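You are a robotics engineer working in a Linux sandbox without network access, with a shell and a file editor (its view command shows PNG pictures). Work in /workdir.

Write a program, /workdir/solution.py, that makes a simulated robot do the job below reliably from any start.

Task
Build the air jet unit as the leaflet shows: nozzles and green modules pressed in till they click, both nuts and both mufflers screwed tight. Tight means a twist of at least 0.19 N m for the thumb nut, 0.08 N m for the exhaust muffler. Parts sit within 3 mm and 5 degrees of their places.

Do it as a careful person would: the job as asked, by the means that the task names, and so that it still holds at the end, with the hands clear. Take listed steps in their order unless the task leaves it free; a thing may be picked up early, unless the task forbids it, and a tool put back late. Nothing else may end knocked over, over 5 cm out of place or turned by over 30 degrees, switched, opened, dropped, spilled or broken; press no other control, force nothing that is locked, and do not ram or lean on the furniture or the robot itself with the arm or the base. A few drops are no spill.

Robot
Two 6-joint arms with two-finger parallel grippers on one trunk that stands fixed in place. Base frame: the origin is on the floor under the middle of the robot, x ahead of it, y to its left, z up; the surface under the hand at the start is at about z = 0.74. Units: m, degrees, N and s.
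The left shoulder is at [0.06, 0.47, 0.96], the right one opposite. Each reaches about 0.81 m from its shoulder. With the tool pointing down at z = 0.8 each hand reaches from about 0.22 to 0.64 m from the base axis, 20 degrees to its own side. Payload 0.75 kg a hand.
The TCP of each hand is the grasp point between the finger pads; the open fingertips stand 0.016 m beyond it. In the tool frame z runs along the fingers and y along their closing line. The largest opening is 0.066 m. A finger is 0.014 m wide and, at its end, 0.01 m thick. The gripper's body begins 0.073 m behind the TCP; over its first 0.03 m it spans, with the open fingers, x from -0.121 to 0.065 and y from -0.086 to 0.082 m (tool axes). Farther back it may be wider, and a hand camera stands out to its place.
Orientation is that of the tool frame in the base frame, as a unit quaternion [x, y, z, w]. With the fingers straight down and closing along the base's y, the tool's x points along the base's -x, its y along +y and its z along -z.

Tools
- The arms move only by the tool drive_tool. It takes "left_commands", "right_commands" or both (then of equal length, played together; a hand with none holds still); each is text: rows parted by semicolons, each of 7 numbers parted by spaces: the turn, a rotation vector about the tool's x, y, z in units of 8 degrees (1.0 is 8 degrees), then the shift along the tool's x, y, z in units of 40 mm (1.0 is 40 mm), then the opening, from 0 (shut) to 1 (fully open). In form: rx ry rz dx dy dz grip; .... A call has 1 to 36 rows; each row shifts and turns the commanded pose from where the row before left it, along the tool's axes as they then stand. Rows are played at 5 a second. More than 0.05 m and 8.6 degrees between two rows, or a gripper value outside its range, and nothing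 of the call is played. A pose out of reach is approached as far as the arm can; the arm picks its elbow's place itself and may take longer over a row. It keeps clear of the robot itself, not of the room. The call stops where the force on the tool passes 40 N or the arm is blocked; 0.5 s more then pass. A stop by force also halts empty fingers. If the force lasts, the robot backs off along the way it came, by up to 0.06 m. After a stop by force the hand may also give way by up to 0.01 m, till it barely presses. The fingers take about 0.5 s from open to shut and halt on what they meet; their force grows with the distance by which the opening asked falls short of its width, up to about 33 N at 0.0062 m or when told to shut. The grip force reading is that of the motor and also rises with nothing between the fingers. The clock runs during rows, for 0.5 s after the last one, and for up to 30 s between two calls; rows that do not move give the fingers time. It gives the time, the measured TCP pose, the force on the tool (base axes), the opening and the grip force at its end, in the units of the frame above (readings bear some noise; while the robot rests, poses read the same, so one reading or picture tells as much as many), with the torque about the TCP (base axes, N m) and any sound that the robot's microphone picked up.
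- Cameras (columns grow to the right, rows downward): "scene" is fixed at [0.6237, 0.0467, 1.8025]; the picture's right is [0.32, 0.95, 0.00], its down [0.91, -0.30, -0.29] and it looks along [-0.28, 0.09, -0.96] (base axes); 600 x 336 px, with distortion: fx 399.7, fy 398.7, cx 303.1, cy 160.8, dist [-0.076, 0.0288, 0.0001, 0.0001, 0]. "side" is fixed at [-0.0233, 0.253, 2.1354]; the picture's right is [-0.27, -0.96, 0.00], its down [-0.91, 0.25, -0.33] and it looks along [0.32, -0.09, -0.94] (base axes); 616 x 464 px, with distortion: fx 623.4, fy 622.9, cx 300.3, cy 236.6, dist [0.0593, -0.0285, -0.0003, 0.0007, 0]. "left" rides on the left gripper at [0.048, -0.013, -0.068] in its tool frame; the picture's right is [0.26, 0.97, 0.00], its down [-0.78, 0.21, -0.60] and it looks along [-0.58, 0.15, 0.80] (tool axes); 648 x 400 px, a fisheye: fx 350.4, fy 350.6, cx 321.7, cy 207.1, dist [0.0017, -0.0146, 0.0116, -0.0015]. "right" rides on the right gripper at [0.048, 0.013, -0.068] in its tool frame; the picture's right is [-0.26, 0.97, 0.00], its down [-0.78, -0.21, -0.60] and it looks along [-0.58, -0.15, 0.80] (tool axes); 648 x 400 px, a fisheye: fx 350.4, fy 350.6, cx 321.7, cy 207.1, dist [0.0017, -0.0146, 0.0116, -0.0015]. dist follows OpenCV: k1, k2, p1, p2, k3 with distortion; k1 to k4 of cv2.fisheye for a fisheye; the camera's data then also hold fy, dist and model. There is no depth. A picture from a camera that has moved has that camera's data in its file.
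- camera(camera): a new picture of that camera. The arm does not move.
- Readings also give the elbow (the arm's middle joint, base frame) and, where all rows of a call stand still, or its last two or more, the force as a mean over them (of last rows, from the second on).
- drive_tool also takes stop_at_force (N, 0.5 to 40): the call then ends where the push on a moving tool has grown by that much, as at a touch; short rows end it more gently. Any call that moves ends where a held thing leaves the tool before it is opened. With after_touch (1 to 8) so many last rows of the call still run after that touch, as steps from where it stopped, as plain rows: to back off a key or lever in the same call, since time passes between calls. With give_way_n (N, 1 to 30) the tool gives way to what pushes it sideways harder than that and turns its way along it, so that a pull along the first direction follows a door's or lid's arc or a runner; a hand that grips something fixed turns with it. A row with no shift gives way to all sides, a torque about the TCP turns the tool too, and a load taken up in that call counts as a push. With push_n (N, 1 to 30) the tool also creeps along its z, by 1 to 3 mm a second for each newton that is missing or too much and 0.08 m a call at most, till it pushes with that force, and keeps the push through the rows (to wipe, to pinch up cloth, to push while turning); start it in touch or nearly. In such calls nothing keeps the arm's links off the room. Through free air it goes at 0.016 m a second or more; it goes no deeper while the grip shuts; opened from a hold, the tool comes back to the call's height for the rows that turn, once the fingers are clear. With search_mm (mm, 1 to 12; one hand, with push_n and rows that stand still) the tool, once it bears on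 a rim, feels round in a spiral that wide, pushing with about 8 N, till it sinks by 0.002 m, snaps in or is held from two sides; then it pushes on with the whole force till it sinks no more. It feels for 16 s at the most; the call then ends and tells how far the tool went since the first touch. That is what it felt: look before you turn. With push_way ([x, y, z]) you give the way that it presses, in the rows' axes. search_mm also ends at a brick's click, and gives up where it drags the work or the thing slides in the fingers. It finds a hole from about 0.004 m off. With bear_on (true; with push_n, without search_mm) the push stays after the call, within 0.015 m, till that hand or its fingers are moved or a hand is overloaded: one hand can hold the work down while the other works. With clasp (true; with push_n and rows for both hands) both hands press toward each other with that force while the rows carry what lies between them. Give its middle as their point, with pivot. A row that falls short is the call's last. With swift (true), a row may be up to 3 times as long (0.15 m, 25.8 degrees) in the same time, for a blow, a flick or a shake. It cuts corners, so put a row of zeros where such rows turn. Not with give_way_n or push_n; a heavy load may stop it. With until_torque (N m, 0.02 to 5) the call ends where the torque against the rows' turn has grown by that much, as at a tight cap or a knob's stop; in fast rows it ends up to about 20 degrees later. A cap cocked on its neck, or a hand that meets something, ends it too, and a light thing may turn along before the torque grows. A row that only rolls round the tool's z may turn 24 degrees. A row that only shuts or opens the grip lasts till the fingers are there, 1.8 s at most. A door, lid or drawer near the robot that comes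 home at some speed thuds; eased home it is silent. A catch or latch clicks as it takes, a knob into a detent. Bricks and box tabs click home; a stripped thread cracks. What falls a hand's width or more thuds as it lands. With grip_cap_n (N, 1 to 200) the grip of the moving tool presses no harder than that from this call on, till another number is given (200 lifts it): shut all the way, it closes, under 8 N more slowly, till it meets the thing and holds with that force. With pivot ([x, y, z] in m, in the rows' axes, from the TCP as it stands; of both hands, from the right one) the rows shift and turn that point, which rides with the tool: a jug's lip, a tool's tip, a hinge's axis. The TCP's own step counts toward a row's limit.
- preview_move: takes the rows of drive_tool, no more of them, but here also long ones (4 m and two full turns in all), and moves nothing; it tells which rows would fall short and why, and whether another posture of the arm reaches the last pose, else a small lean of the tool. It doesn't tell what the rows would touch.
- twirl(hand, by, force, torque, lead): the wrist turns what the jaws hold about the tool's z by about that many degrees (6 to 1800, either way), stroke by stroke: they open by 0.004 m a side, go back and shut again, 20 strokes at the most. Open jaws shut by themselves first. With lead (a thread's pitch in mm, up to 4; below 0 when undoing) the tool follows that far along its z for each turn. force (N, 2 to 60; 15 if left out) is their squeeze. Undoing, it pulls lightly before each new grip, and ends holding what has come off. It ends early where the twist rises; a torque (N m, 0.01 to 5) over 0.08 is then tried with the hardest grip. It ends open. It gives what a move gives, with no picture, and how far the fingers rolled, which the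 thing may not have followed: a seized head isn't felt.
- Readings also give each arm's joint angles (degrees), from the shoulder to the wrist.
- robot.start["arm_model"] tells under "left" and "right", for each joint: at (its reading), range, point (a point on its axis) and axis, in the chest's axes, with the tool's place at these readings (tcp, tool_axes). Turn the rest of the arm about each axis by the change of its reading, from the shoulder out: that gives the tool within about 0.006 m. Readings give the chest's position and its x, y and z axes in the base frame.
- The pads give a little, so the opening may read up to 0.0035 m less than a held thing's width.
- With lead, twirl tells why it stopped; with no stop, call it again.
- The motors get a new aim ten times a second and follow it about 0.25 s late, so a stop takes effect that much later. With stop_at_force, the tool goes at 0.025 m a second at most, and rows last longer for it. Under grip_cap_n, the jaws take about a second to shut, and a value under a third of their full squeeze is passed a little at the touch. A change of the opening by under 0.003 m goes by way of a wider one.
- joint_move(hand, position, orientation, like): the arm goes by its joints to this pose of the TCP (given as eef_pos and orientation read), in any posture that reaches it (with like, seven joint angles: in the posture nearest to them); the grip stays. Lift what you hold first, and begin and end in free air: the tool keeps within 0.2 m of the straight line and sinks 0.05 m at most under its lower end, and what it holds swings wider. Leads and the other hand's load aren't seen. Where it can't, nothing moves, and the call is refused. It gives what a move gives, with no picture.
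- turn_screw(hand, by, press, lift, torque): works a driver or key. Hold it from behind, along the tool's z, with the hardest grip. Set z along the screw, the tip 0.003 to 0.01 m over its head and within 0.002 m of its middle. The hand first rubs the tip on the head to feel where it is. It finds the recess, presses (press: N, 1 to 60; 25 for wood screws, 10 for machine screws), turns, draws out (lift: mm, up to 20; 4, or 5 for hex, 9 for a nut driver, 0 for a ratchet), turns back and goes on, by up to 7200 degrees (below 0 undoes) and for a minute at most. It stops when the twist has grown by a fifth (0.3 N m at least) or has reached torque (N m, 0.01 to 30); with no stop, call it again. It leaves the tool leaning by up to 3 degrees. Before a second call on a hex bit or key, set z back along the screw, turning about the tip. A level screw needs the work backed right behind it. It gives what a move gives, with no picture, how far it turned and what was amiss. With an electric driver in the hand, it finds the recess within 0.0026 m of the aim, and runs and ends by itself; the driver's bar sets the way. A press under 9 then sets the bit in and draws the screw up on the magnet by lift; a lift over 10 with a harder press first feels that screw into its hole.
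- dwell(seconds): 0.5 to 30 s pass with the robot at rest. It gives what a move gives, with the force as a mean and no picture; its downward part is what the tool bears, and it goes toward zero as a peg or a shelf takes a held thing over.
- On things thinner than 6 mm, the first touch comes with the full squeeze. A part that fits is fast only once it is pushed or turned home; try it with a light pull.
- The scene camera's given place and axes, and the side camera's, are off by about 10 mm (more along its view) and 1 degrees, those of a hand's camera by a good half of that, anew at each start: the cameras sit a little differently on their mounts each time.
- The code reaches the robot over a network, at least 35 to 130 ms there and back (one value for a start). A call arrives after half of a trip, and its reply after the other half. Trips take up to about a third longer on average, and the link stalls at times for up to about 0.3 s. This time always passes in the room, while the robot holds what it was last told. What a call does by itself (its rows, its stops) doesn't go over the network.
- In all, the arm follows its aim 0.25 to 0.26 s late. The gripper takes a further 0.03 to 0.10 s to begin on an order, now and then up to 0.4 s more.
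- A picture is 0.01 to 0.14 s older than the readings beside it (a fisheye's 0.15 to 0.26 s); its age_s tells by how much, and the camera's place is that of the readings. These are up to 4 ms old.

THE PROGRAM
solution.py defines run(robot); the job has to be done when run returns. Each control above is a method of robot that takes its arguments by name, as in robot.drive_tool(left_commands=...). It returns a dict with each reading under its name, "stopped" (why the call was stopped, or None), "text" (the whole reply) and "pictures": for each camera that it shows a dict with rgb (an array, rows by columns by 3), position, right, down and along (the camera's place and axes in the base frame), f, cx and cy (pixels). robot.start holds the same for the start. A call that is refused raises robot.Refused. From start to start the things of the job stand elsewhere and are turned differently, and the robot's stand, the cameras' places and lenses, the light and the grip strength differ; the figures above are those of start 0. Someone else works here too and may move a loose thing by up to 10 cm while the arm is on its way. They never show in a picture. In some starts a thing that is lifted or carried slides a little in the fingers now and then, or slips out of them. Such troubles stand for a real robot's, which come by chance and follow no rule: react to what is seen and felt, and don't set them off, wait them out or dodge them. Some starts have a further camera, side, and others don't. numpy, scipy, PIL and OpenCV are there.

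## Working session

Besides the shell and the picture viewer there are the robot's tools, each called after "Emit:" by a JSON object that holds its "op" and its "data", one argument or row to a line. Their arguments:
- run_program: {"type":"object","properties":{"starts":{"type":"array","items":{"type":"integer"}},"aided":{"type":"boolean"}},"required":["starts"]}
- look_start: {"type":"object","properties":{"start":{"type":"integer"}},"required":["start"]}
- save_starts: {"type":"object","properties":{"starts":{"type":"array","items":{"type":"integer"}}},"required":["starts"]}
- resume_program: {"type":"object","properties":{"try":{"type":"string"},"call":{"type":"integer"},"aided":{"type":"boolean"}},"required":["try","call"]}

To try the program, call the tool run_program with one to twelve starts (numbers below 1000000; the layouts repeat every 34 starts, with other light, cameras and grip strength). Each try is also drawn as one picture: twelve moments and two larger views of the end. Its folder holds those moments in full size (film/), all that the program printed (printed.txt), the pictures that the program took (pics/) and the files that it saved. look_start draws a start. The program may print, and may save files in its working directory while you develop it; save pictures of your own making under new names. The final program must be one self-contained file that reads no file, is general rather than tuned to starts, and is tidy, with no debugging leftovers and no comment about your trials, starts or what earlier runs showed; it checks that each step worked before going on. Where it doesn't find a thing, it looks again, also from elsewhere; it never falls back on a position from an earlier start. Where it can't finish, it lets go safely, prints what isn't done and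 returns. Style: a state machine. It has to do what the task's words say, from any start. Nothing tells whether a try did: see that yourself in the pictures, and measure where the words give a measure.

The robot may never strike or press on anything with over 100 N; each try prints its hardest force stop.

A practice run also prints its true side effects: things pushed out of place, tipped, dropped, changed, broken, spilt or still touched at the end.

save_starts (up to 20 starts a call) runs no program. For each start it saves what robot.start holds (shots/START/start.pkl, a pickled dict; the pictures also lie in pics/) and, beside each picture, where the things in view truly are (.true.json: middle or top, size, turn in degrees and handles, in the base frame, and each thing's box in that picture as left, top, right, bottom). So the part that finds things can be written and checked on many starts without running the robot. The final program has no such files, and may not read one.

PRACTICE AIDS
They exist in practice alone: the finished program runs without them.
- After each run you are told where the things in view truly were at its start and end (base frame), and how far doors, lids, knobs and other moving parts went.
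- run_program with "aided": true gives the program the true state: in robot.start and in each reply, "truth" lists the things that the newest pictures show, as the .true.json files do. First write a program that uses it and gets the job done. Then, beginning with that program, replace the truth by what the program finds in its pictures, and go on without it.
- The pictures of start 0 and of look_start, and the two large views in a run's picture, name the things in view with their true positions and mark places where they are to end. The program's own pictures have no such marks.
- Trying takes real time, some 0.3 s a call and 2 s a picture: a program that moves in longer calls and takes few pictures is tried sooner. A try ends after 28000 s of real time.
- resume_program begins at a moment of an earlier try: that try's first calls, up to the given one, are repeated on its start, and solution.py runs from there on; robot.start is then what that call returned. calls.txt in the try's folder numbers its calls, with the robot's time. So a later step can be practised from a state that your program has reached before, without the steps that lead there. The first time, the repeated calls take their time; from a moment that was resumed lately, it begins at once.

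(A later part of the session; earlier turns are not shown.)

```bash
cd /workdir; cat src/c_kin.py src/d_hand.py src/e_parts.py src/f_world.py src/g_arm.py
```

```text
from b_vision import *


# ------------------------------------------------------------- kinematics

SIDES = {"left": 1, "right": -1}
UPPER_ARM = np.array([0.0595, 0.0, 0.3])
FOREARM, WRIST_TO_TCP = 0.3, 0.1997
LONGEST = 0.601
TOOL_DOWN = np.diag([-1.0, 1.0, -1.0])
FLANGE = np.array([[0.0, 0.0, 1.0], [0.0, 1.0, 0.0], [-1.0, 0.0, 0.0]])


def about(axis, angle):
    return spin(np.eye(3)[axis] * angle)


def forward(shoulder, q):
    """The tool's pose for six joint angles, each counted right-handed along the arm."""
    R = about(2, q[0]) @ about(1, q[1])
    elbow = shoulder + R @ UPPER_ARM
    R = R @ about(1, q[2])
    wrist = elbow + R[:, 0] * FOREARM
    R = R @ about(0, q[3]) @ about(1, q[4]) @ about(0, q[5]) @ FLANGE
    return pose(wrist + R[:, 2] * WRIST_TO_TCP, R)


def wrist_of(T):
    return T[..., :3, 3] - T[..., :3, 2] * WRIST_TO_TCP


def span_of(shoulder, T):
    """The wrist's distance from the shoulder."""
    return np.linalg.norm(wrist_of(T) - shoulder, axis=-1)


def inverse(shoulder, T):
    """The elbow-up joint angles for a tool pose, or for an array of them."""
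    x, y, z = np.moveaxis(wrist_of(T) - shoulder, -1, 0)
    span, upper, crank = span_of(shoulder, T), norm(UPPER_ARM), math.atan2(UPPER_ARM[2], UPPER_ARM[0])
    lift = np.arccos(np.clip((upper ** 2 + span ** 2 - FOREARM ** 2) / (2 * upper * span), -1, 1))
    bend = np.arccos(np.clip((span ** 2 - upper ** 2 - FOREARM ** 2) / (2 * upper * FOREARM), -1, 1))
    q0, q1, q2 = np.arctan2(y, x), crank - lift - np.arctan2(z, np.hypot(x, y)), bend - crank
    c, s, level, down = np.cos(q0), np.sin(q0), np.cos(q1 + q2), np.sin(q1 + q2)
    forearm = np.stack([c * level, s * level, -down, -s, c, 0 * c, c * down, s * down, level], -1)
    W = forearm.reshape(*c.shape, 3, 3) @ T[..., :3, :3] @ FLANGE.T
    return np.stack([q0, q1, q2, np.arctan2(W[..., 1, 0], -W[..., 2, 0]), np.arccos(np.clip(W[..., 0, 0], -1, 1)),
                     np.arctan2(W[..., 0, 1], W[..., 0, 2])], -1)


def within_reach(shoulder, T):
    """The pose, drawn toward the shoulder as far as it has to be."""
    out = wrist_of(T) - shoulder
    spare = math.sqrt(max(LONGEST ** 2 - out[2] ** 2, 0.01)) - norm(out[:2])
    return shifted(T, unit(out * [1, 1, 0]) * min(spare, 0))


def lean_and_roll(shoulder, T):
    """A tool's attitude in the arm's plane: its lean from straight down, and its roll."""
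    out = T[:3, 3] - shoulder
    R = about(2, -math.atan2(out[1], out[0])) @ T[:3, :3] @ TOOL_DOWN
    lean = unit(np.cross(UP, R[:, 2])) * lean_of(R)
    return np.r_[lean[:2], yaw_of(spin(-lean) @ R)]


def glide(shoulder, a, b, share):
    """A pose on the straight way from a to b, bent round the shoulder and clear of the wrist's end stop."""
    out = a[:3, 3] + (b[:3, 3] - a[:3, 3]) * share - shoulder
    out[:2] = unit(out[:2]) * max(norm(out[:2]), min(0.3, *(norm((T[:3, 3] - shoulder)[:2]) for T in (a, b))))
    x, y, roll = lean_and_roll(shoulder, a) * (1 - share) + lean_and_roll(shoulder, b) * share
    return pose(shoulder + out, about(2, math.atan2(out[1], out[0])) @ spin([x, y, 0]) @ about(2, roll) @ TOOL_DOWN)


def row(step, grip):
    return " ".join("%.5f" % v for v in [*step[3:] / (8 * DEG), *step[:3] / 0.04, grip])
from c_kin import *


# ---------------------------------------------------------------- the hand

FULL_OPENING = 0.066
TIP_X, TIP_Z = 4.0, 16.0


def finger_slice(z, width, side, grow=0.0):
    """A finger's cross-section at a height z (mm) in the tool's frame."""
    back = TIP_Z - z
    x, half = TIP_X - 0.091 * back, 5.0 + 0.268 * back + grow
    inner = width / MM / 2 + 0.098 * back - grow
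    outer = inner + 1.65 + 0.348 * back + 2 * grow
    rim = half + 0.018 * back
    return np.array([[x + half, inner, z], [x - half, inner, z], [x - rim, outer, z], [x + rim, outer, z]]) * [MM, side * MM, MM]


def finger_tips(width):
    """The fingers' ends, whose outline tells where the camera sits."""
    tips = [Solid(finger_slice(TIP_Z, width, side), finger_slice(-20, width, side), "finger") for side in (-1, 1)]
    for tip in tips:
        real = tip.faces.max(1) < 5
        tip.points, tip.ways, tip.faces = tip.points[real], tip.ways[real], tip.faces[real]
    return tips


def finger_shades(width):
    """The fingers and their roots, a little oversize: what they may hide from the camera."""
    shades = []
    for side in (-1, 1):
        shades.append(Solid(finger_slice(TIP_Z + 0.5, width, side, 0.3), finger_slice(-60, width, side, 1.0), None))
        shades.append(box(-2, side * (width / MM / 2 + 28), -70, -27, 40, 36, None))
    return shades


def nominal_mount(side):
    along, right = unit(np.array([-0.5767, 0.153 * side, 0.8025])), np.array([0.256 * side, 0.9667, 0])
    right = unit(right - along * (right @ along))
    return pose((0.0477, -0.0126 * side, -0.0681), np.c_[right, np.cross(along, right), along])


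def find_mount(mount, shots):
    """The camera's pose on the hand, from pictures of the fingers at several openings."""
    spread, pivot = spread_of(5, 0.3), pose(mount[:3, 3])
    prior = np.linalg.inv(spread)
    views = [(picture, mount, [Body(finger_tips(width), np.eye(4))], (), pivot) for picture, width in shots]
    guesses = [match(*view, spread, start=[0, 0, z, 0, 0, 0]) for view in views[:3] for z in (-0.008, 0, 0.008)]
    step = max(guesses, key=lambda fit: fit.score * fit.count).step
    for reach in (14, 9, 6, 4, 3, 2.5, 2.5):
        offset, strength, slope = (np.concatenate(part) for part in
                                   zip(*(Outline(*view, step).edges(step, reach) for view in views)))
        weight = np.clip((strength - 0.12) / 0.4, 0, 1) / (1 + (offset / (0.5 * reach)) ** 2) ** 2
        step = step + np.linalg.solve(prior + slope.T @ (slope * weight[:, None]), slope.T @ (weight * offset) - prior @ step)
    return inv(pivot @ nudge(step) @ inv(pivot)) @ mount, float(np.mean((np.abs(offset) < 1) & (strength > 0.2)))
from d_hand import *


# -------------------------------------------------------------- the parts

TABLE = 0.74
PITCHES, STUDS, ROWS = (-63, -21, 21, 63), (-105, 105), (-69, -23, 23, 69)

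# A part's frame lies in the middle of its foot; lengths are in millimetres, angles in degrees.
#   turns: after this turn it looks the same (0 if it is round)
#   tips:  how high on it the fingertips reach
#   holds: where it can be gripped: x, y, the tool's turn, the width there, a price
#   rim:   how far above its seat it first meets the manifold
#   entry: how far above its seat it comes to rest when it is lowered into the mouth
#   twist: the torque that counts as tight (N m)
Kind = namedtuple("Kind", "name solids turns tips holds rim entry fastening twist", defaults=[None] * 6)

NOZZLE = Kind("nozzle", [rod(0, 0, 0, 10, 8, "orange"), rod(0, 0, 10, 26, 14, "orange"),
                         rod(0, 0, 26, 39, 14, "orange", top=6.2), dot(0, 0, 39, 3, "dark")],
              0, 14, [(0, 0, 0, 14, 0)], 9, 5.8, "click")
VALVE = Kind("valve", [box(0, 11.8, 0, 23.1, 23.8, 36, "blue"), box(0, -18, 0, 31.8, 23.1, 23.6, "dark"),
                       dot(0, -18.2, 33.4, 6.1, "red")],
             360, 8, [(0, 8, 90, 24, 0), (0, 8, -90, 24, 0), (0, 0, 0, 60, 1.5), (0, 0, 180, 60, 1.5)], 6, 0, "pins")
BAR = Kind("bar", [box(0, 0, 0, 10, 236.6, 17.9, "red"), *(dot(x, 0, 10, 7.6, "dark") for x in STUDS)],
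           180, 4, [(x, 0, 0, 18, (x / 40) ** 2) for x in (0, -42, 42)], 22, 9, "studs")
NUT = Kind("nut", [rod(0, 0, 0, 6, 14, "brass"), rod(0, 0, 6, 16, 25.3, "brass"), *(dot(0, 0, z, 7, "dark") for z in (-0.05, 16))],
           0, 5, [(0, 0, 0, 26, 0)], 12, 5.8, "thread", 0.19)
MODULE = Kind("module", [box(0, 0, 0, 8, 12, 20, "dark"), box(0, 0, 8, 35.3, 19.1, 27.2, "green"),
                         dot(0, 0, 36, 3.6, "brass")],
              180, 17, [(0, 0, 90, 20, 0), (0, 0, 0, 28, 0)], 7.3, 6, "click")
MUFFLER = Kind("muffler", [rod(0, 0, 0, 7, 9.6, "dark"), rod(0, 0, 7, 11.6, 17.8, "dark"),
                           rod(0, 0, 11.6, 35, 17, "white"), rod(0, 0, 35, 37, 17, "white", top=14)],
               0, 17, [(0, 0, 0, 17, 0)], 7, 3, "thread", 0.08)

MANIFOLD = Kind("manifold", [
    box(0, 0, 0, 22, 270, 150, "grey", traced=False), box(0, -53, 22, 30.2, 164, 34, "dark"),
    *(rod(x, 62, 22, 31, 14.6, "brass") for x in PITCHES), *(rod(x, 62, 31, 32.9, 13.8, "dark") for x in PITCHES),
    *(rod(x, -45, 22, 29.2, 17.6, "brass") for x in (-116, 116)), *(dot(x, -45, 29.2, 10.4, "dark") for x in (-116, 116)),
    *(dot(x, 18, 22.1, 8.8, "dark") for x in PITCHES), *(dot(x, 18, 22.2, 6.1, "grey") for x in PITCHES),
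    *(rod(x, 18, 22, 67, 6, None, traced=False) for x in STUDS)], 360)
TRAY = Kind("tray", [
    box(-5, 0, 0, 13.9, 150, 180, "grey", traced=False), *(dot(50, y, 13.9, 10.6, "dark") for y in (-46, 46)),
    *(dot(0, y, 13.9, 9.2, "dark") for y in ROWS), *(box(-55, y, 13.9, 13.95, 21.4, 13.4, "dark") for y in ROWS)], 360)


def spot(x, y, z, yaw=0):
    return flat(x * MM, y * MM, z * MM, yaw * DEG)


# Where the parts stand in the tray, and where they are to end on the manifold, in the leaflet's order.
TRAY_SEATS = [*((NOZZLE, spot(0, y, 4)) for y in ROWS), *((MODULE, spot(-55, y, 6, 90)) for y in ROWS),
              *((MUFFLER, spot(50, y, 7)) for y in (-46, 46))]
UNIT_SEATS = [*((NOZZLE, spot(x, 62, 24)) for x in PITCHES), *((VALVE, spot(x, 6, 22)) for x in PITCHES),
              (BAR, spot(0, 18, 45.3)), *((NUT, spot(x, 18, 55.1)) for x in STUDS),
              *((MODULE, spot(x, -53, 22.9)) for x in PITCHES), *((MUFFLER, spot(x, -45, 22.3)) for x in (-116, 116))]
# Flat corners of the manifold where a small part can stand while it changes hands.
UNIT_LEDGES = [spot(x, y, 22) for x in (-118, -100, 100, 118) for y in (56, -15)]
from e_parts import *


# ------------------------------------------------------ what is known of the bench

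class Setback(Exception):
    """A step did not go as planned."""


class Belief:
    """A Kalman filter over the arms' joint errors and the places of the things."""

    def __init__(self):
        self.mean, self.spread = np.zeros(0), np.zeros((0, 0))

    def add(self, sigma):
        index = np.arange(len(sigma)) + len(self.mean)
        self.mean, self.spread = np.pad(self.mean, (0, len(sigma))), np.pad(self.spread, (0, len(sigma)))
        self.loosen(index, sigma)
        return index

    def loosen(self, index, sigma):
        self.spread[index, index] += np.square(sigma)

    def doubt(self, index, sigma, keep=0.0):
        """Forgets all but a share of the certainty about some states."""
        self.spread[index] *= keep
        self.spread[:, index] *= keep
        self.loosen(index, np.multiply(sigma, math.sqrt(1 - keep ** 2)))

    def fade(self, index, sigma, keep):
        self.mean[index] *= keep
        self.doubt(index, sigma, keep)

    def forecast(self, measure, index, noise):
        """For a step that is a function of the states at index: its covariance, and the filter's gain."""
        slope = np.zeros((6, len(self.mean)))
        for k in index:
            changed = self.mean.copy()
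            changed[k] += 1e-5
            slope[:, k] = measure(changed) * 1e5
        spread = slope @ self.spread @ slope.T + noise
        return spread, self.spread @ slope.T @ np.linalg.inv(spread)

    def learn(self, spread, gain, fit):
        self.mean = self.mean + gain @ fit.step
        self.spread = self.spread - gain @ (spread - fit.spread) @ gain.T
        self.spread = (self.spread + self.spread.T) / 2


class Part:
    """One of the pieces to be fitted, with its pose on the thing that it belongs to."""

    def __init__(self, kind, at=np.eye(4)):
        self.kind, self.at, self.seated = kind, at, False


class Thing:
    """What rests on the table in one piece: the manifold or the tray with their parts, or a single part."""

    def __init__(self, belief, kind, parts=None):
        self.belief, self.kind, self.index = belief, kind, belief.add(np.zeros(3))
        self.single = parts is None
        self.solids, self.parts = ([], [Part(kind)]) if self.single else (kind.solids, parts)

    def put(self, at, shift, turn):
        """Takes it to be at that pose, give or take so many mm and degrees."""
        self.belief.mean[self.index] = at[0, 3], at[1, 3], yaw_of(at)
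        self.belief.doubt(self.index, [shift * MM, shift * MM, turn * DEG])

    def loosen(self, shift, turn):
        self.belief.loosen(self.index, [shift * MM, shift * MM, turn * DEG])

    def at(self, mean=None):
        x, y, yaw = (self.belief.mean if mean is None else mean)[self.index]
        return flat(x, y, TABLE, yaw)

    def bodies(self, at=None, but=None):
        at = self.at() if at is None else at
        return [Body(self.solids, at)] + [Body(part.kind.solids, at @ part.at) for part in self.parts if part is not but]


def corners_of(bodies):
    return np.vstack([apply(at, solid.corners) for solids, at in bodies for solid in solids])
from f_world import *


# ---------------------------------------------------------------- an arm

JOINT_ERROR = np.array([2.0, 1.5, 1.5, 2.5, 3.0, 3.0]) * DEG
WANDER = np.full(6, 0.12 * DEG)
STILL = np.zeros(6)


def lag(joints, way):
    """How far each joint's command must lead it, against weight and friction, to move it that way."""
    out = (about(1, joints[1]) @ (UPPER_ARM + about(1, joints[2])[:, 0] * FOREARM))[0] - 0.45
    sag = np.array([0.0, -1.03 - 2.74 * out, -0.5, 0.0, -0.05, 0.0])
    friction = np.array([0.27, 0.70 + 1.32 * out, 0.47, 0.19, 0.15, 0.3])
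    return (sag + friction * way) * DEG


class Arm:
    """One arm, driven by true poses: it allows for the joints' errors and for their friction."""

    def __init__(self, robot, belief, name):
        self.robot, self.belief, self.name, self.side = robot, belief, name, SIDES[name]
        start = robot.start
        self.shoulder = np.array(start["chest position"]) + np.array([0.06, 0.47 * self.side, 0]) @ start["chest axes"]
        self.errors, self.wander = belief.add(JOINT_ERROR), belief.add(WANDER)
        self.joints, self.load, self.grip = None, None, 1.0
        self.bias, self.stopped, self.snapped = np.zeros(6), None, False
        self.note(start)
        self.aim = self.read
        self.mount = nominal_mount(self.side)
        self.given_mount = inv(self.read) @ Picture(start["pictures"][name]).given

    def note(self, reply):
        """Takes in the readings of a reply."""
        self.reply = reply
        self.read = pose(reply[self.name + "_eef_pos"], Rotation.from_quat(reply[self.name + "_orientation"]).as_matrix())
        self.width = reply[self.name + "_width"]
        self.twist = -float(np.array(reply[self.name + "_wrist_torque"]) @ self.read[:3, 2])
        self.force = np.array(reply[self.name + "_contact_force"])
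        self.snapped |= any("heard" in line and ("snap" in line or "click" in line) for line in reply["text"].splitlines())
        joints = inverse(self.shoulder, self.read)
        if self.joints is not None:
            self.belief.fade(self.wander, WANDER, math.exp(-0.05 - norm(joints - self.joints) / (15 * DEG)))
        self.joints = joints
        return reply

    def offsets(self, mean=None):
        mean = self.belief.mean if mean is None else mean
        return mean[self.errors] + mean[self.wander]

    def tool(self, mean=None):
        """Where the tool truly is."""
        return forward(self.shoulder, self.joints + self.offsets(mean))

    def camera(self, mean=None):
        return self.tool(mean) @ self.mount

    def shoot(self):
        picture = Picture(self.robot.camera(camera=self.name)["pictures"][self.name])
        self.joints = inverse(self.shoulder, picture.given @ inv(self.given_mount))
        shot(self, picture)  # DEV
        return picture

    def drive(self, steps, **options):
        """Plays steps of the commanded pose at the present opening; False if they were cut short."""
        for k in range(0, len(steps), 36):
            rows = ";".join(row(step, self.grip) for step in steps[k:k + 36])
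            reply = self.note(self.robot.drive_tool(**{self.name + "_commands": rows}, **options))
            for step in steps[k:k + 36]:
                self.aim = self.aim @ nudge(step)
            log("      J", self.robot.n, self.name[0], len(steps), self.joints / DEG, (inverse(self.shoulder, self.aim) - self.joints) / DEG, self.width / MM)  # DEV
            self.stopped = reply["stopped"]
            cut = bool(self.stopped) or "out of reach" in reply["text"]
            if cut or "push_n" in options:
                log("   STOP", self.name, self.force, extra(reply))  # DEV
                self.relax()
            if self.load and self.width < 4 * MM:
                raise Setback("the %s has left the fingers" % self.load.kind.name)
            if cut:
                return False
        return True

    def command(self, joints, way):
        """The pose to command so that the joints, moving that way, come to these angles."""
        return forward(self.shoulder, joints + lag(joints, way) + self.bias)

    def relax(self):
        """Commands the pose that the arm is in; after a stop or a push the commanded pose is not known."""
        self.aim = self.command(self.joints, 0)
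        self.restate()

    def restate(self):
        """Commands the aim outright: over many rows the commanded pose strays from their sum."""
        try:
            self.note(self.robot.joint_move(hand=self.name, like=self.reply[self.name + "_joint angles"],
                                            position=self.aim[:3, 3].tolist(),
                                            orientation=Rotation.from_matrix(self.aim[:3, :3]).as_quat().tolist()))
            log("      J", self.robot.n, self.name[0], 0, self.joints / DEG, (inverse(self.shoulder, self.aim) - self.joints) / DEG, self.width / MM)  # DEV
        except self.robot.Refused as why:
            log("   restate refused", why)  # DEV
            self.drive([STILL] * 2)

    def play(self, course, ways, rest=0, free=True, **options):
        """Drives the joints along a course of angles, each led by what it needs to move its way."""
        aim, steps = self.aim, []
        for joints, way in zip(course, ways):
            end = self.command(joints, way)
            step = step_of(inv(aim) @ end)
            if norm(step[:3]) > 0.049 or norm(step[3:]) > 8.5 * DEG:
                steps.append(step / 2)
                step = step_of(inv(aim @ nudge(step / 2)) @ end)
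            aim = end
            steps.append(step)
        if not self.drive(steps + [STILL] * rest, **options):
            return False
        if len(steps) > 10 and free:
            self.restate()
        if free:
            short = (course[-1] - self.joints) * (np.abs(ways[-1]) == 1)
            self.bias = np.clip(self.bias + 0.45 * short, -1.5 * DEG, 1.5 * DEG)
        return True

    def go(self, *targets, stride=0.035, **options):
        """Moves the tool in straight lines through true poses."""
        offsets, start, course = self.offsets(), self.tool(), [self.joints]
        for target in targets:
            turn = np.abs(inverse(self.shoulder, target) - inverse(self.shoulder, start))
            count = max(1, math.ceil(norm((target - start)[:3, 3]) / stride),
                        math.ceil(max(norm(spin_vector(inv(start) @ target)), abs(turn[5]) - abs(turn[0])) / (7.5 * DEG)))
            poses = [glide(self.shoulder, start, target, (k + 1) / count) for k in range(count)]
            course += [inverse(self.shoulder, within_reach(self.shoulder, T)) - offsets for T in poses]
            start = target
        ways, way = [], np.zeros(6)
        for move in np.diff(course, axis=0):
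            way = np.where(np.abs(move) > 0.05 * DEG, np.sign(move), way)
            ways.append(way)
        return self.play(course, ways[:1] + ways, **options)

    def move(self, *targets, **options):
        """Goes through free air."""
        if not self.go(*targets, **options):
            raise Setback("the %s hand was stopped on its way" % self.name)

    def miss(self, target, point=(0, 0, 0)):
        """How far a point of the tool, and the tool's attitude, are from a target, in the base frame."""
        tool = self.tool()
        return np.r_[apply(target, point) - apply(tool, point), spin_vector(target @ inv(tool))]

    def settle(self, target, point=(0, 0, 0), within=(0.8, 1.5, 0.7), tries=5):
        """Creeps to a true pose till it misses by less than so many mm sideways, mm upward and degrees of roll.

        The stiff big joints go first; the last millimetres are left to the wrist.
        """
        target = within_reach(self.shoulder, target)
        for k in range(tries + 1):
            miss = self.miss(target, point)
            short = inverse(self.shoulder, target) - self.offsets() - self.joints
            wrist_miss = wrist_of(target) - wrist_of(self.tool())
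            coarse = norm(wrist_miss[:2]) > 3 * MM or abs(miss[2]) > within[1] * MM
            if not coarse and norm(miss[:2]) < within[0] * MM and abs(miss[5]) < within[2] * DEG:
                log("   settled", k, miss[:3] / MM, miss[3:] / DEG)  # DEV
                return True
            if k == tries:
                log("   unsettled", miss[:3] / MM, miss[3:] / DEG)  # DEV
                return False
            if coarse:
                way = np.where(np.abs(short) > 0.08 * DEG, np.sign(short), 0)
            else:
                tool, joints = self.tool(), self.joints + self.offsets()
                turned = [forward(self.shoulder, joints + np.eye(6)[j] * 1e-5) for j in (3, 4, 5)]
                slope = np.array([[*(apply(T, point) - apply(tool, point))[:2], spin_vector(T @ inv(tool))[2]] for T in turned])
                short = np.r_[0, 0, 0, np.linalg.solve(slope.T * 1e5, miss[[0, 1, 5]])]
                way = np.r_[0, 0.6, 0, np.where(np.abs(short[3:]) > 0.05 * DEG, np.sign(short[3:]), 0)]
            if not self.play([self.joints + short], [way], rest=1):
                return False

    def set_opening(self, width):
        """The opening, in mm, that the next rows ask for."""
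        self.grip = float(np.clip(width * MM / FULL_OPENING, 0, 1))

    def open_to(self, width):
        self.load = None
        self.set_opening(width)
        self.drive([STILL] * 2)

    def shut_on(self, width, **options):
        """Shuts the fingers; True if they hold something of that width."""
        self.set_opening(0)
        self.drive([STILL], **options)
        log("   shut", self.width / MM, self.reply[self.name + "_finger_force"], self.force)  # DEV
        return width - 4.5 < self.width / MM < width + 2.5

    def load_at(self):
        return self.tool() @ self.load.at

    def shades(self):
        """The bodies on this hand that hide others from its camera."""
        fingers = Body(finger_shades(self.width), self.tool())
        return [fingers, Body(self.load.kind.solids, self.load_at())] if self.load else [fingers]
```

```bash
cd /workdir; cat src/h_sight.py src/i_find.py src/i_lost.py
```

```text
from g_arm import *


# ------------------------------------------------------------------ seeing

Load = namedtuple("Load", "kind at taken_at")
IN_HAND = spread_of((1.5, 0.4, 1.5), (1, 2, 1))
SLIDES = [np.r_[x * MM, 0, z * MM, 0, turn * DEG, 0] for x, z, turn in
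          ((0, 0, 0), (0, 4, 0), (4, 0, 0), (-4, 0, 0), (0, -4, 0), (0, 8, 0), (0, 0, 10), (0, 0, -10))]


def good(fit, least=0.55):
    return fit.score >= least and fit.count >= 15 and np.trace(fit.spread[:2, :2]) < (3 * MM) ** 2


def merit(fit):
    return fit.score ** 2 * math.sqrt(fit.count)


def fit_thing(arm, picture, thing, others):
    """Lays a thing on a hand camera's picture: the fit, and what the filter needs to learn from it."""
    camera, at = arm.camera(), thing.at()
    pivot = pose(at[:3, 3] + UP * 0.02)

    def measure(mean):
        return step_of(inv(pivot) @ camera @ inv(arm.camera(mean)) @ thing.at(mean) @ inv(at) @ pivot)

    spread, gain = arm.belief.forecast(measure, [*arm.errors, *arm.wander, *thing.index], spread_of(0.2, 0.15))
    fit = match(picture, camera, thing.bodies(), [*arm.shades(), *others], pivot, spread)
    log("   obs", thing.kind.name, fit.score, fit.count, fit.step[:3] / MM, fit.step[3:] / DEG)  # DEV
    return spread, gain, fit


def observe(arm, picture, thing, others=(), least=0.55):
    """Learns from a picture of a thing; False if it doesn't show the thing there."""
    spread, gain, fit = fit_thing(arm, picture, thing, others)
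    if good(fit, least):
        arm.belief.learn(spread, gain, fit)
    return good(fit, least)


def observe_part(arm, picture, kind, at, others, spread):
    """The pose in which a picture shows a part that should be about there, or None."""
    pivot = at if upright(at) else pose(at[:3, 3])
    fit = match(picture, arm.camera(), [Body(kind.solids, at)], [*arm.shades(), *others], pivot, spread)
    log("   part", kind.name, fit.score, fit.count, fit.step[:3] / MM, fit.step[3:] / DEG)  # DEV
    return pivot @ nudge(fit.step) @ inv(pivot) @ at if good(fit, 0.5) else None


def observe_load(arm, picture, others):
    """Corrects the held part's place in the fingers, also where it has slid; False if it isn't made out."""
    kind, _, taken_at = arm.load
    tool, fits = arm.tool(), []
    for slide in SLIDES:
        start = nudge(slide) @ taken_at
        fit = match(picture, tool @ arm.mount, [Body(kind.solids, tool @ start)],
                    [Body(finger_shades(arm.width), tool), *others], tool, IN_HAND)
        log("   load", kind.name, fit.score, fit.count, fit.step[:3] / MM, fit.step[3:] / DEG, "" if not fits else "slid")  # DEV
        fits.append((merit(fit) * (0.85 if fits else 1), fit, nudge(fit.step) @ start))
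        if good(fits[0][1], 0.7):
            break
    _, fit, at = max(fits, key=lambda entry: entry[0])
    if good(fit):
        slid = step_of(at @ inv(taken_at))
        arm.load = Load(kind, at, at if norm(slid[:3]) > 3 * MM or norm(slid[3:]) > 4 * DEG else taken_at)
    return good(fit)
from h_sight import *


# ------------------------------------------------------- finding things afresh

CELL = 2 * MM
BENCH_LOW, BENCH_HIGH = np.array([0.10, -0.50]), np.array([0.90, 0.85])
BENCH_SHAPE = tuple(np.rint((BENCH_HIGH - BENCH_LOW) / CELL).astype(int))
HUES = dict(red=(0, 11), orange=(21, 10), brass=(39, 11), green=(138, 25), blue=(-139, 25))


def bench_points(z):
    """The middles of the bench map's cells at that height."""
    cells = np.moveaxis(np.indices(BENCH_SHAPE), 0, -1)
    return np.dstack([BENCH_LOW + cells * CELL, np.full(BENCH_SHAPE, z)])


def cell_of(points):
    """Flat indices into a bench map."""
    i, j = (np.clip(((points[..., k] - BENCH_LOW[k]) / CELL + 0.5).astype(np.int32), 0, BENCH_SHAPE[k] - 1) for k in (0, 1))
    return i * BENCH_SHAPE[1] + j


def disc(radius):
    size = 2 * round(radius / CELL) + 1
    return cv2.getStructuringElement(cv2.MORPH_ELLIPSE, (size, size))


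def ramp(value, low, high):
    return np.clip((value - low) / (high - low), 0, 1)


class TopView:
    """A picture laid flat on a level plane, with how much each cell looks like each paint."""

    def __init__(self, picture, camera, z, shades=()):
        points = bench_points(z)
        local = apply(inv(camera), points)
        pixels = picture.project(local)
        self.seen = picture.inside(pixels, 1) & (camera[2, 3] - z > 0.5 * np.linalg.norm(local, axis=-1)) & (local[..., 2] > 0)
        if shades:
            self.seen[self.seen] = np.isinf(first_hits(shades, camera[:3, 3], unit(points[self.seen] - camera[:3, 3]))[0])
        self.rgb = picture.sample(pixels)
        red, green, blue = np.moveaxis(self.rgb, -1, 0)
        a, b = red - (green + blue) / 2, (green - blue) * 0.866
        self.level = self.rgb.max(-1)
        self.hue, self.colourful = np.arctan2(b, a) / DEG, ramp(np.hypot(a, b) / (self.level + 0.05), 0.17, 0.32)

    def looks(self, paint):
        if paint in HUES:
            hue, width = HUES[paint]
            return self.colourful * np.exp(-(wrap(self.hue - hue, 360) / width) ** 4)
        around = cv2.medianBlur(np.clip(self.level * 200, 1, 255).astype(np.uint8), 45) / 200
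        ratio = self.level / around
        return (ramp(ratio, 0.85, 0.6) if paint == "dark" else ramp(ratio, 1.02, 1.15)) * (1 - self.colourful)


def probes_of(bodies):
    """For each paint that shows from above: points just inside its patches, and points around them."""
    corners = np.vstack([apply(at, solid.corners) for solids, at in bodies for solid in solids])
    low, high = corners.min(0) - 0.014, corners.max(0) + 0.014
    grid = np.stack(np.meshgrid(*(np.arange(low[k], high[k], MM) for k in (0, 1)), [0.0]), -1)[:, :, 0]
    eye = UP * 50
    depth, paints = first_hits(bodies, eye, unit(grid.reshape(-1, 3) - eye))
    probes, heights = {}, []
    for paint in [*HUES, "dark", "white"]:
        patch = (paints == PAINT_INDEX[paint]).reshape(grid.shape[:2]).astype(np.uint8)
        inside, outside = (cv2.distanceTransform(mask, cv2.DIST_L2, 3) for mask in (patch, 1 - patch))
        inner, outer = (inside > min(2.5, inside.max() / 2)) & (inside < 7), (outside > 7) & (outside < 11)
        if inner.sum() > 30 and inside.max() > 2:
            chance = np.random.default_rng(0)
            probes[paint] = (math.sqrt(inner.sum()), chance.permutation(grid[inner])[:48], chance.permutation(grid[outer])[:48])
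            heights.append(eye[2] - depth[inner.ravel()])
    return probes, float(np.concatenate(heights).mean())


def sightings(picture, camera, shades, thing, least=0.45):
    """The poses on the table in which a picture may show a thing, the likeliest first."""
    (probes, z), turns = probes_of(thing.bodies(flat(z=TABLE))), thing.kind.turns
    view = TopView(picture, camera, z - 3 * MM, shades)
    seen = view.seen.ravel()
    looks = {paint: (view.looks(paint) * view.seen).ravel() for paint in probes}
    key = max(probes, key=lambda paint: probes[paint][0] * (1 if paint in HUES else 0.7))
    seeds = np.zeros(BENCH_SHAPE, bool)
    seeds[::2, ::2] = looks[key].reshape(BENCH_SHAPE)[::2, ::2] > 0.6
    seeds = bench_points(0)[seeds]
    inner = probes[key][1]
    anchor = inner[np.linalg.norm(inner - inner.mean(0), axis=1).argmin()]
    size = np.linalg.norm(inner - anchor, axis=1).max()
    found = []
    for yaw in np.arange(0, max(turns, 1), 5 if size > 0.05 else 15) * DEG:
        turn = flat(yaw=yaw)
        at = seeds - apply(turn, anchor)
        at = at[looks[key][cell_of(at[:, None] + apply(turn, inner[:10]))].mean(1) > 0.35]
        score, shown = 0, 0
        for paint, (weight, *rings) in probes.items():
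            cells = [cell_of(at[:, None] + apply(turn, ring)) for ring in rings]
            inside, outside = (looks[paint][c].sum(1) / np.maximum(seen[c].sum(1), 8) for c in cells)
            share = seen[cells[0]].mean(1) * weight / sum(p[0] for p in probes.values())
            score, shown = score + share * (inside - outside), shown + share
        score = score / np.sqrt(np.maximum(shown, 0.1))
        found += [(score[k], *at[k, :2], yaw) for k in np.flatnonzero(score > least)]
    best = []
    for score, x, y, yaw in sorted(found, reverse=True):
        if all(math.hypot(x - u, y - v) > max(size, 0.02) or abs(wrap(yaw - w, max(turns, 1) * DEG)) > 100 * DEG
               for u, v, w in best):
            best.append((x, y, yaw))
            if len(best) < 4: log("   sighted", thing.kind.name, score, x, y, yaw / DEG)  # DEV
    return [flat(x, y, TABLE, yaw) for x, y, yaw in best]


def convex_patch(points):
    """The corners, for OpenCV's fill with shift=4, of the patch that these points span on a bench map."""
    return cv2.convexHull(((points[:, :2] - BENCH_LOW)[:, ::-1] / CELL * 16).astype(np.int32))


def bare_table(view, known):
    """A map of the table: where the things have stood, and on from there as far as it looks plain and alike."""
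    soft = cv2.GaussianBlur(view.rgb, (0, 0), 1.2) + 0.02
    rough = cv2.morphologyEx(np.log(soft.mean(-1)), cv2.MORPH_GRADIENT, disc(0.004))
    plain = view.seen & (rough < 0.07) & (view.colourful < 0.3) & (view.level > 0.33)
    ahead = (np.abs(bench_points(0)[..., :2] - [0.45, 0.1]) < [0.12, 0.35]).all(-1)
    tint = np.log(soft[..., 0] / soft[..., 2])
    plain &= np.abs(tint - np.median(tint[plain & ahead])) < 0.08
    sure = np.zeros(BENCH_SHAPE, np.uint8)
    if len(known):
        cv2.fillConvexPoly(sure, convex_patch(known), 1, shift=4)
    regions = cv2.connectedComponents(cv2.morphologyEx(plain.astype(np.uint8), cv2.MORPH_OPEN, disc(0.012)), connectivity=4)[1]
    wide = np.flatnonzero(np.bincount(regions[ahead])[1:] * CELL ** 2 > 0.005) + 1
    return cv2.morphologyEx(np.isin(regions, wide).astype(np.uint8) | sure, cv2.MORPH_CLOSE, disc(0.04))


def airspace_over(table):
    """How far inside the free air each cell lies: over the bare table, or between it and the robot."""
    free = np.maximum.accumulate(table[::-1], axis=0)[::-1] & (bench_points(0)[..., 0] < 0.36) | table
    return (cv2.distanceTransform(free, cv2.DIST_L2, 5) - cv2.distanceTransform(1 - free, cv2.DIST_L2, 5)) * CELL
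from i_find import *


# ---------------------------------------------------------- fallen parts

FALLEN = spread_of(4, 12)


def middle_of(kind):
    corners = np.vstack([solid.corners for solid in kind.solids])
    return (corners.min(0) + corners.max(0)) / 2


def resting(kind, turn):
    """The pose in which a part that is turned so lies on a level surface, with its middle over the origin."""
    lowest = corners_of([Body(kind.solids, pose(turn=turn))])[:, 2].min()
    return pose(-(turn @ middle_of(kind)) * [1, 1, 0] - UP * lowest, turn)


def lying_rests(kind):
    """The ways in which a part can lie on its side."""
    sides = [(0, 90), (1, 90), (0, -90), (1, -90)][:1 if kind is BAR else max(kind.turns // 90, 1)]
    return [resting(kind, about(axis, angle * DEG)) for axis, angle in sides]


def level_rests(kind):
    return [np.eye(4), *lying_rests(kind)] + ([] if kind is BAR else [resting(kind, about(0, math.pi))])


def key_solid(kind):
    """The piece of a part by whose paint it is noticed."""
    return max((solid for solid in kind.solids if solid.paint != "white"), key=lambda solid: solid.radius)


def blobs(picture, camera, shades, kind):
    """Points, each in line with a patch of a part's paint that the shades don't account for."""
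    view, key = TopView(picture, camera, TABLE + 0.02, shades), key_solid(kind)
    mask = (view.looks(key.paint) > 0.5) & (cv2.erode(view.seen.astype(np.uint8), disc(CELL)) > 0)
    _, _, stats, middles = cv2.connectedComponentsWithStats(cv2.morphologyEx(mask.astype(np.uint8), cv2.MORPH_OPEN, disc(CELL)))
    areas = stats[:, cv2.CC_STAT_AREA] * CELL ** 2
    return [np.r_[BENCH_LOW + middle[::-1] * CELL, TABLE + 0.02] for middle, area in zip(middles[1:], areas[1:])
            if 40 * MM ** 2 < area < 8 * key.radius ** 2]


def ground_under(point, bodies):
    eye = point + UP
    return max(eye[2] - first_hits(bodies, eye, -UP[None])[0][0], TABLE)


def ways_to_lie(kind, eye, point, grounds):
    """Poses in which a part would show its paint in line with a point."""
    ground, poses = ground_under(point, grounds), []
    for rest in [*level_rests(kind), *(resting(kind, about(0, lean * DEG)) for lean in (45, 135))]:
        key = apply(rest, key_solid(kind).middle)
        at = eye + (point - eye) * (ground + key[2] - eye[2]) / (point[2] - eye[2])
        poses += [pose(at) @ spot(0, 0, 0, yaw) @ pose(-key) @ rest
                  for yaw in range(0, max(kind.turns, 1) if abs(rest[2, 2]) > 0.9 else 360, 30)]
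    return poses


def fit_fallen(kind, guesses, views):
    """The pose near one of the guesses that two views bear out best, or None. A view is picture, camera, other bodies."""
    def refit(view, at, pivot, spread):
        fit = match(*view[:2], [Body(kind.solids, at)], view[2], pivot, spread)
        strain = fit.step @ np.linalg.solve(FALLEN, fit.step)
        return merit(fit) * math.exp(-strain / 40), fit, pivot @ nudge(fit.step) @ inv(pivot) @ at

    pivots = [pose(apply(at, key_solid(kind).middle)) for at in guesses]
    firsts = [(*refit(views[0], at, pivot, FALLEN), pivot) for at, pivot in zip(guesses, pivots)]
    best, found = 0, None
    for worth, first, at, pivot in sorted(firsts, key=lambda entry: -entry[0])[:10]:
        _, second, at = refit(views[1], at, pivot, first.spread + spread_of(0.8, 1))
        _, third, at = refit(views[0], at, pivot, second.spread + spread_of(0.4, 0.5))
        log("   fallen", worth, first.score, first.count, second.score, second.count, third.score, at[:3, 3] / MM, lean_of(at) / DEG)  # DEV
        worth += merit(second) + merit(third)
        if worth > best and second.score + third.score > 1.35 and min(second.count, third.count) >= 12:
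            best, found = worth, at
    return found


def laid_down(kind, at, grounds):
    """A fitted pose, set square on what is under it where it is nearly so."""
    if not kind.turns:
        at = at @ flat(yaw=math.atan2(-at[2, 0], at[2, 1]))
    axis = np.abs(at[2, :3]).argmax()
    if abs(at[2, axis]) < math.cos(11 * DEG):
        return at
    middle = apply(at, middle_of(kind))
    at = pose(middle, spin(np.cross(at[:3, axis] * np.sign(at[2, axis]), UP))) @ shifted(at, -middle)
    gap = corners_of([Body(kind.solids, at)])[:, 2].min() - ground_under(middle, grounds)
    return shifted(at, -UP * gap) if abs(gap) < 4.5 * MM else at
```

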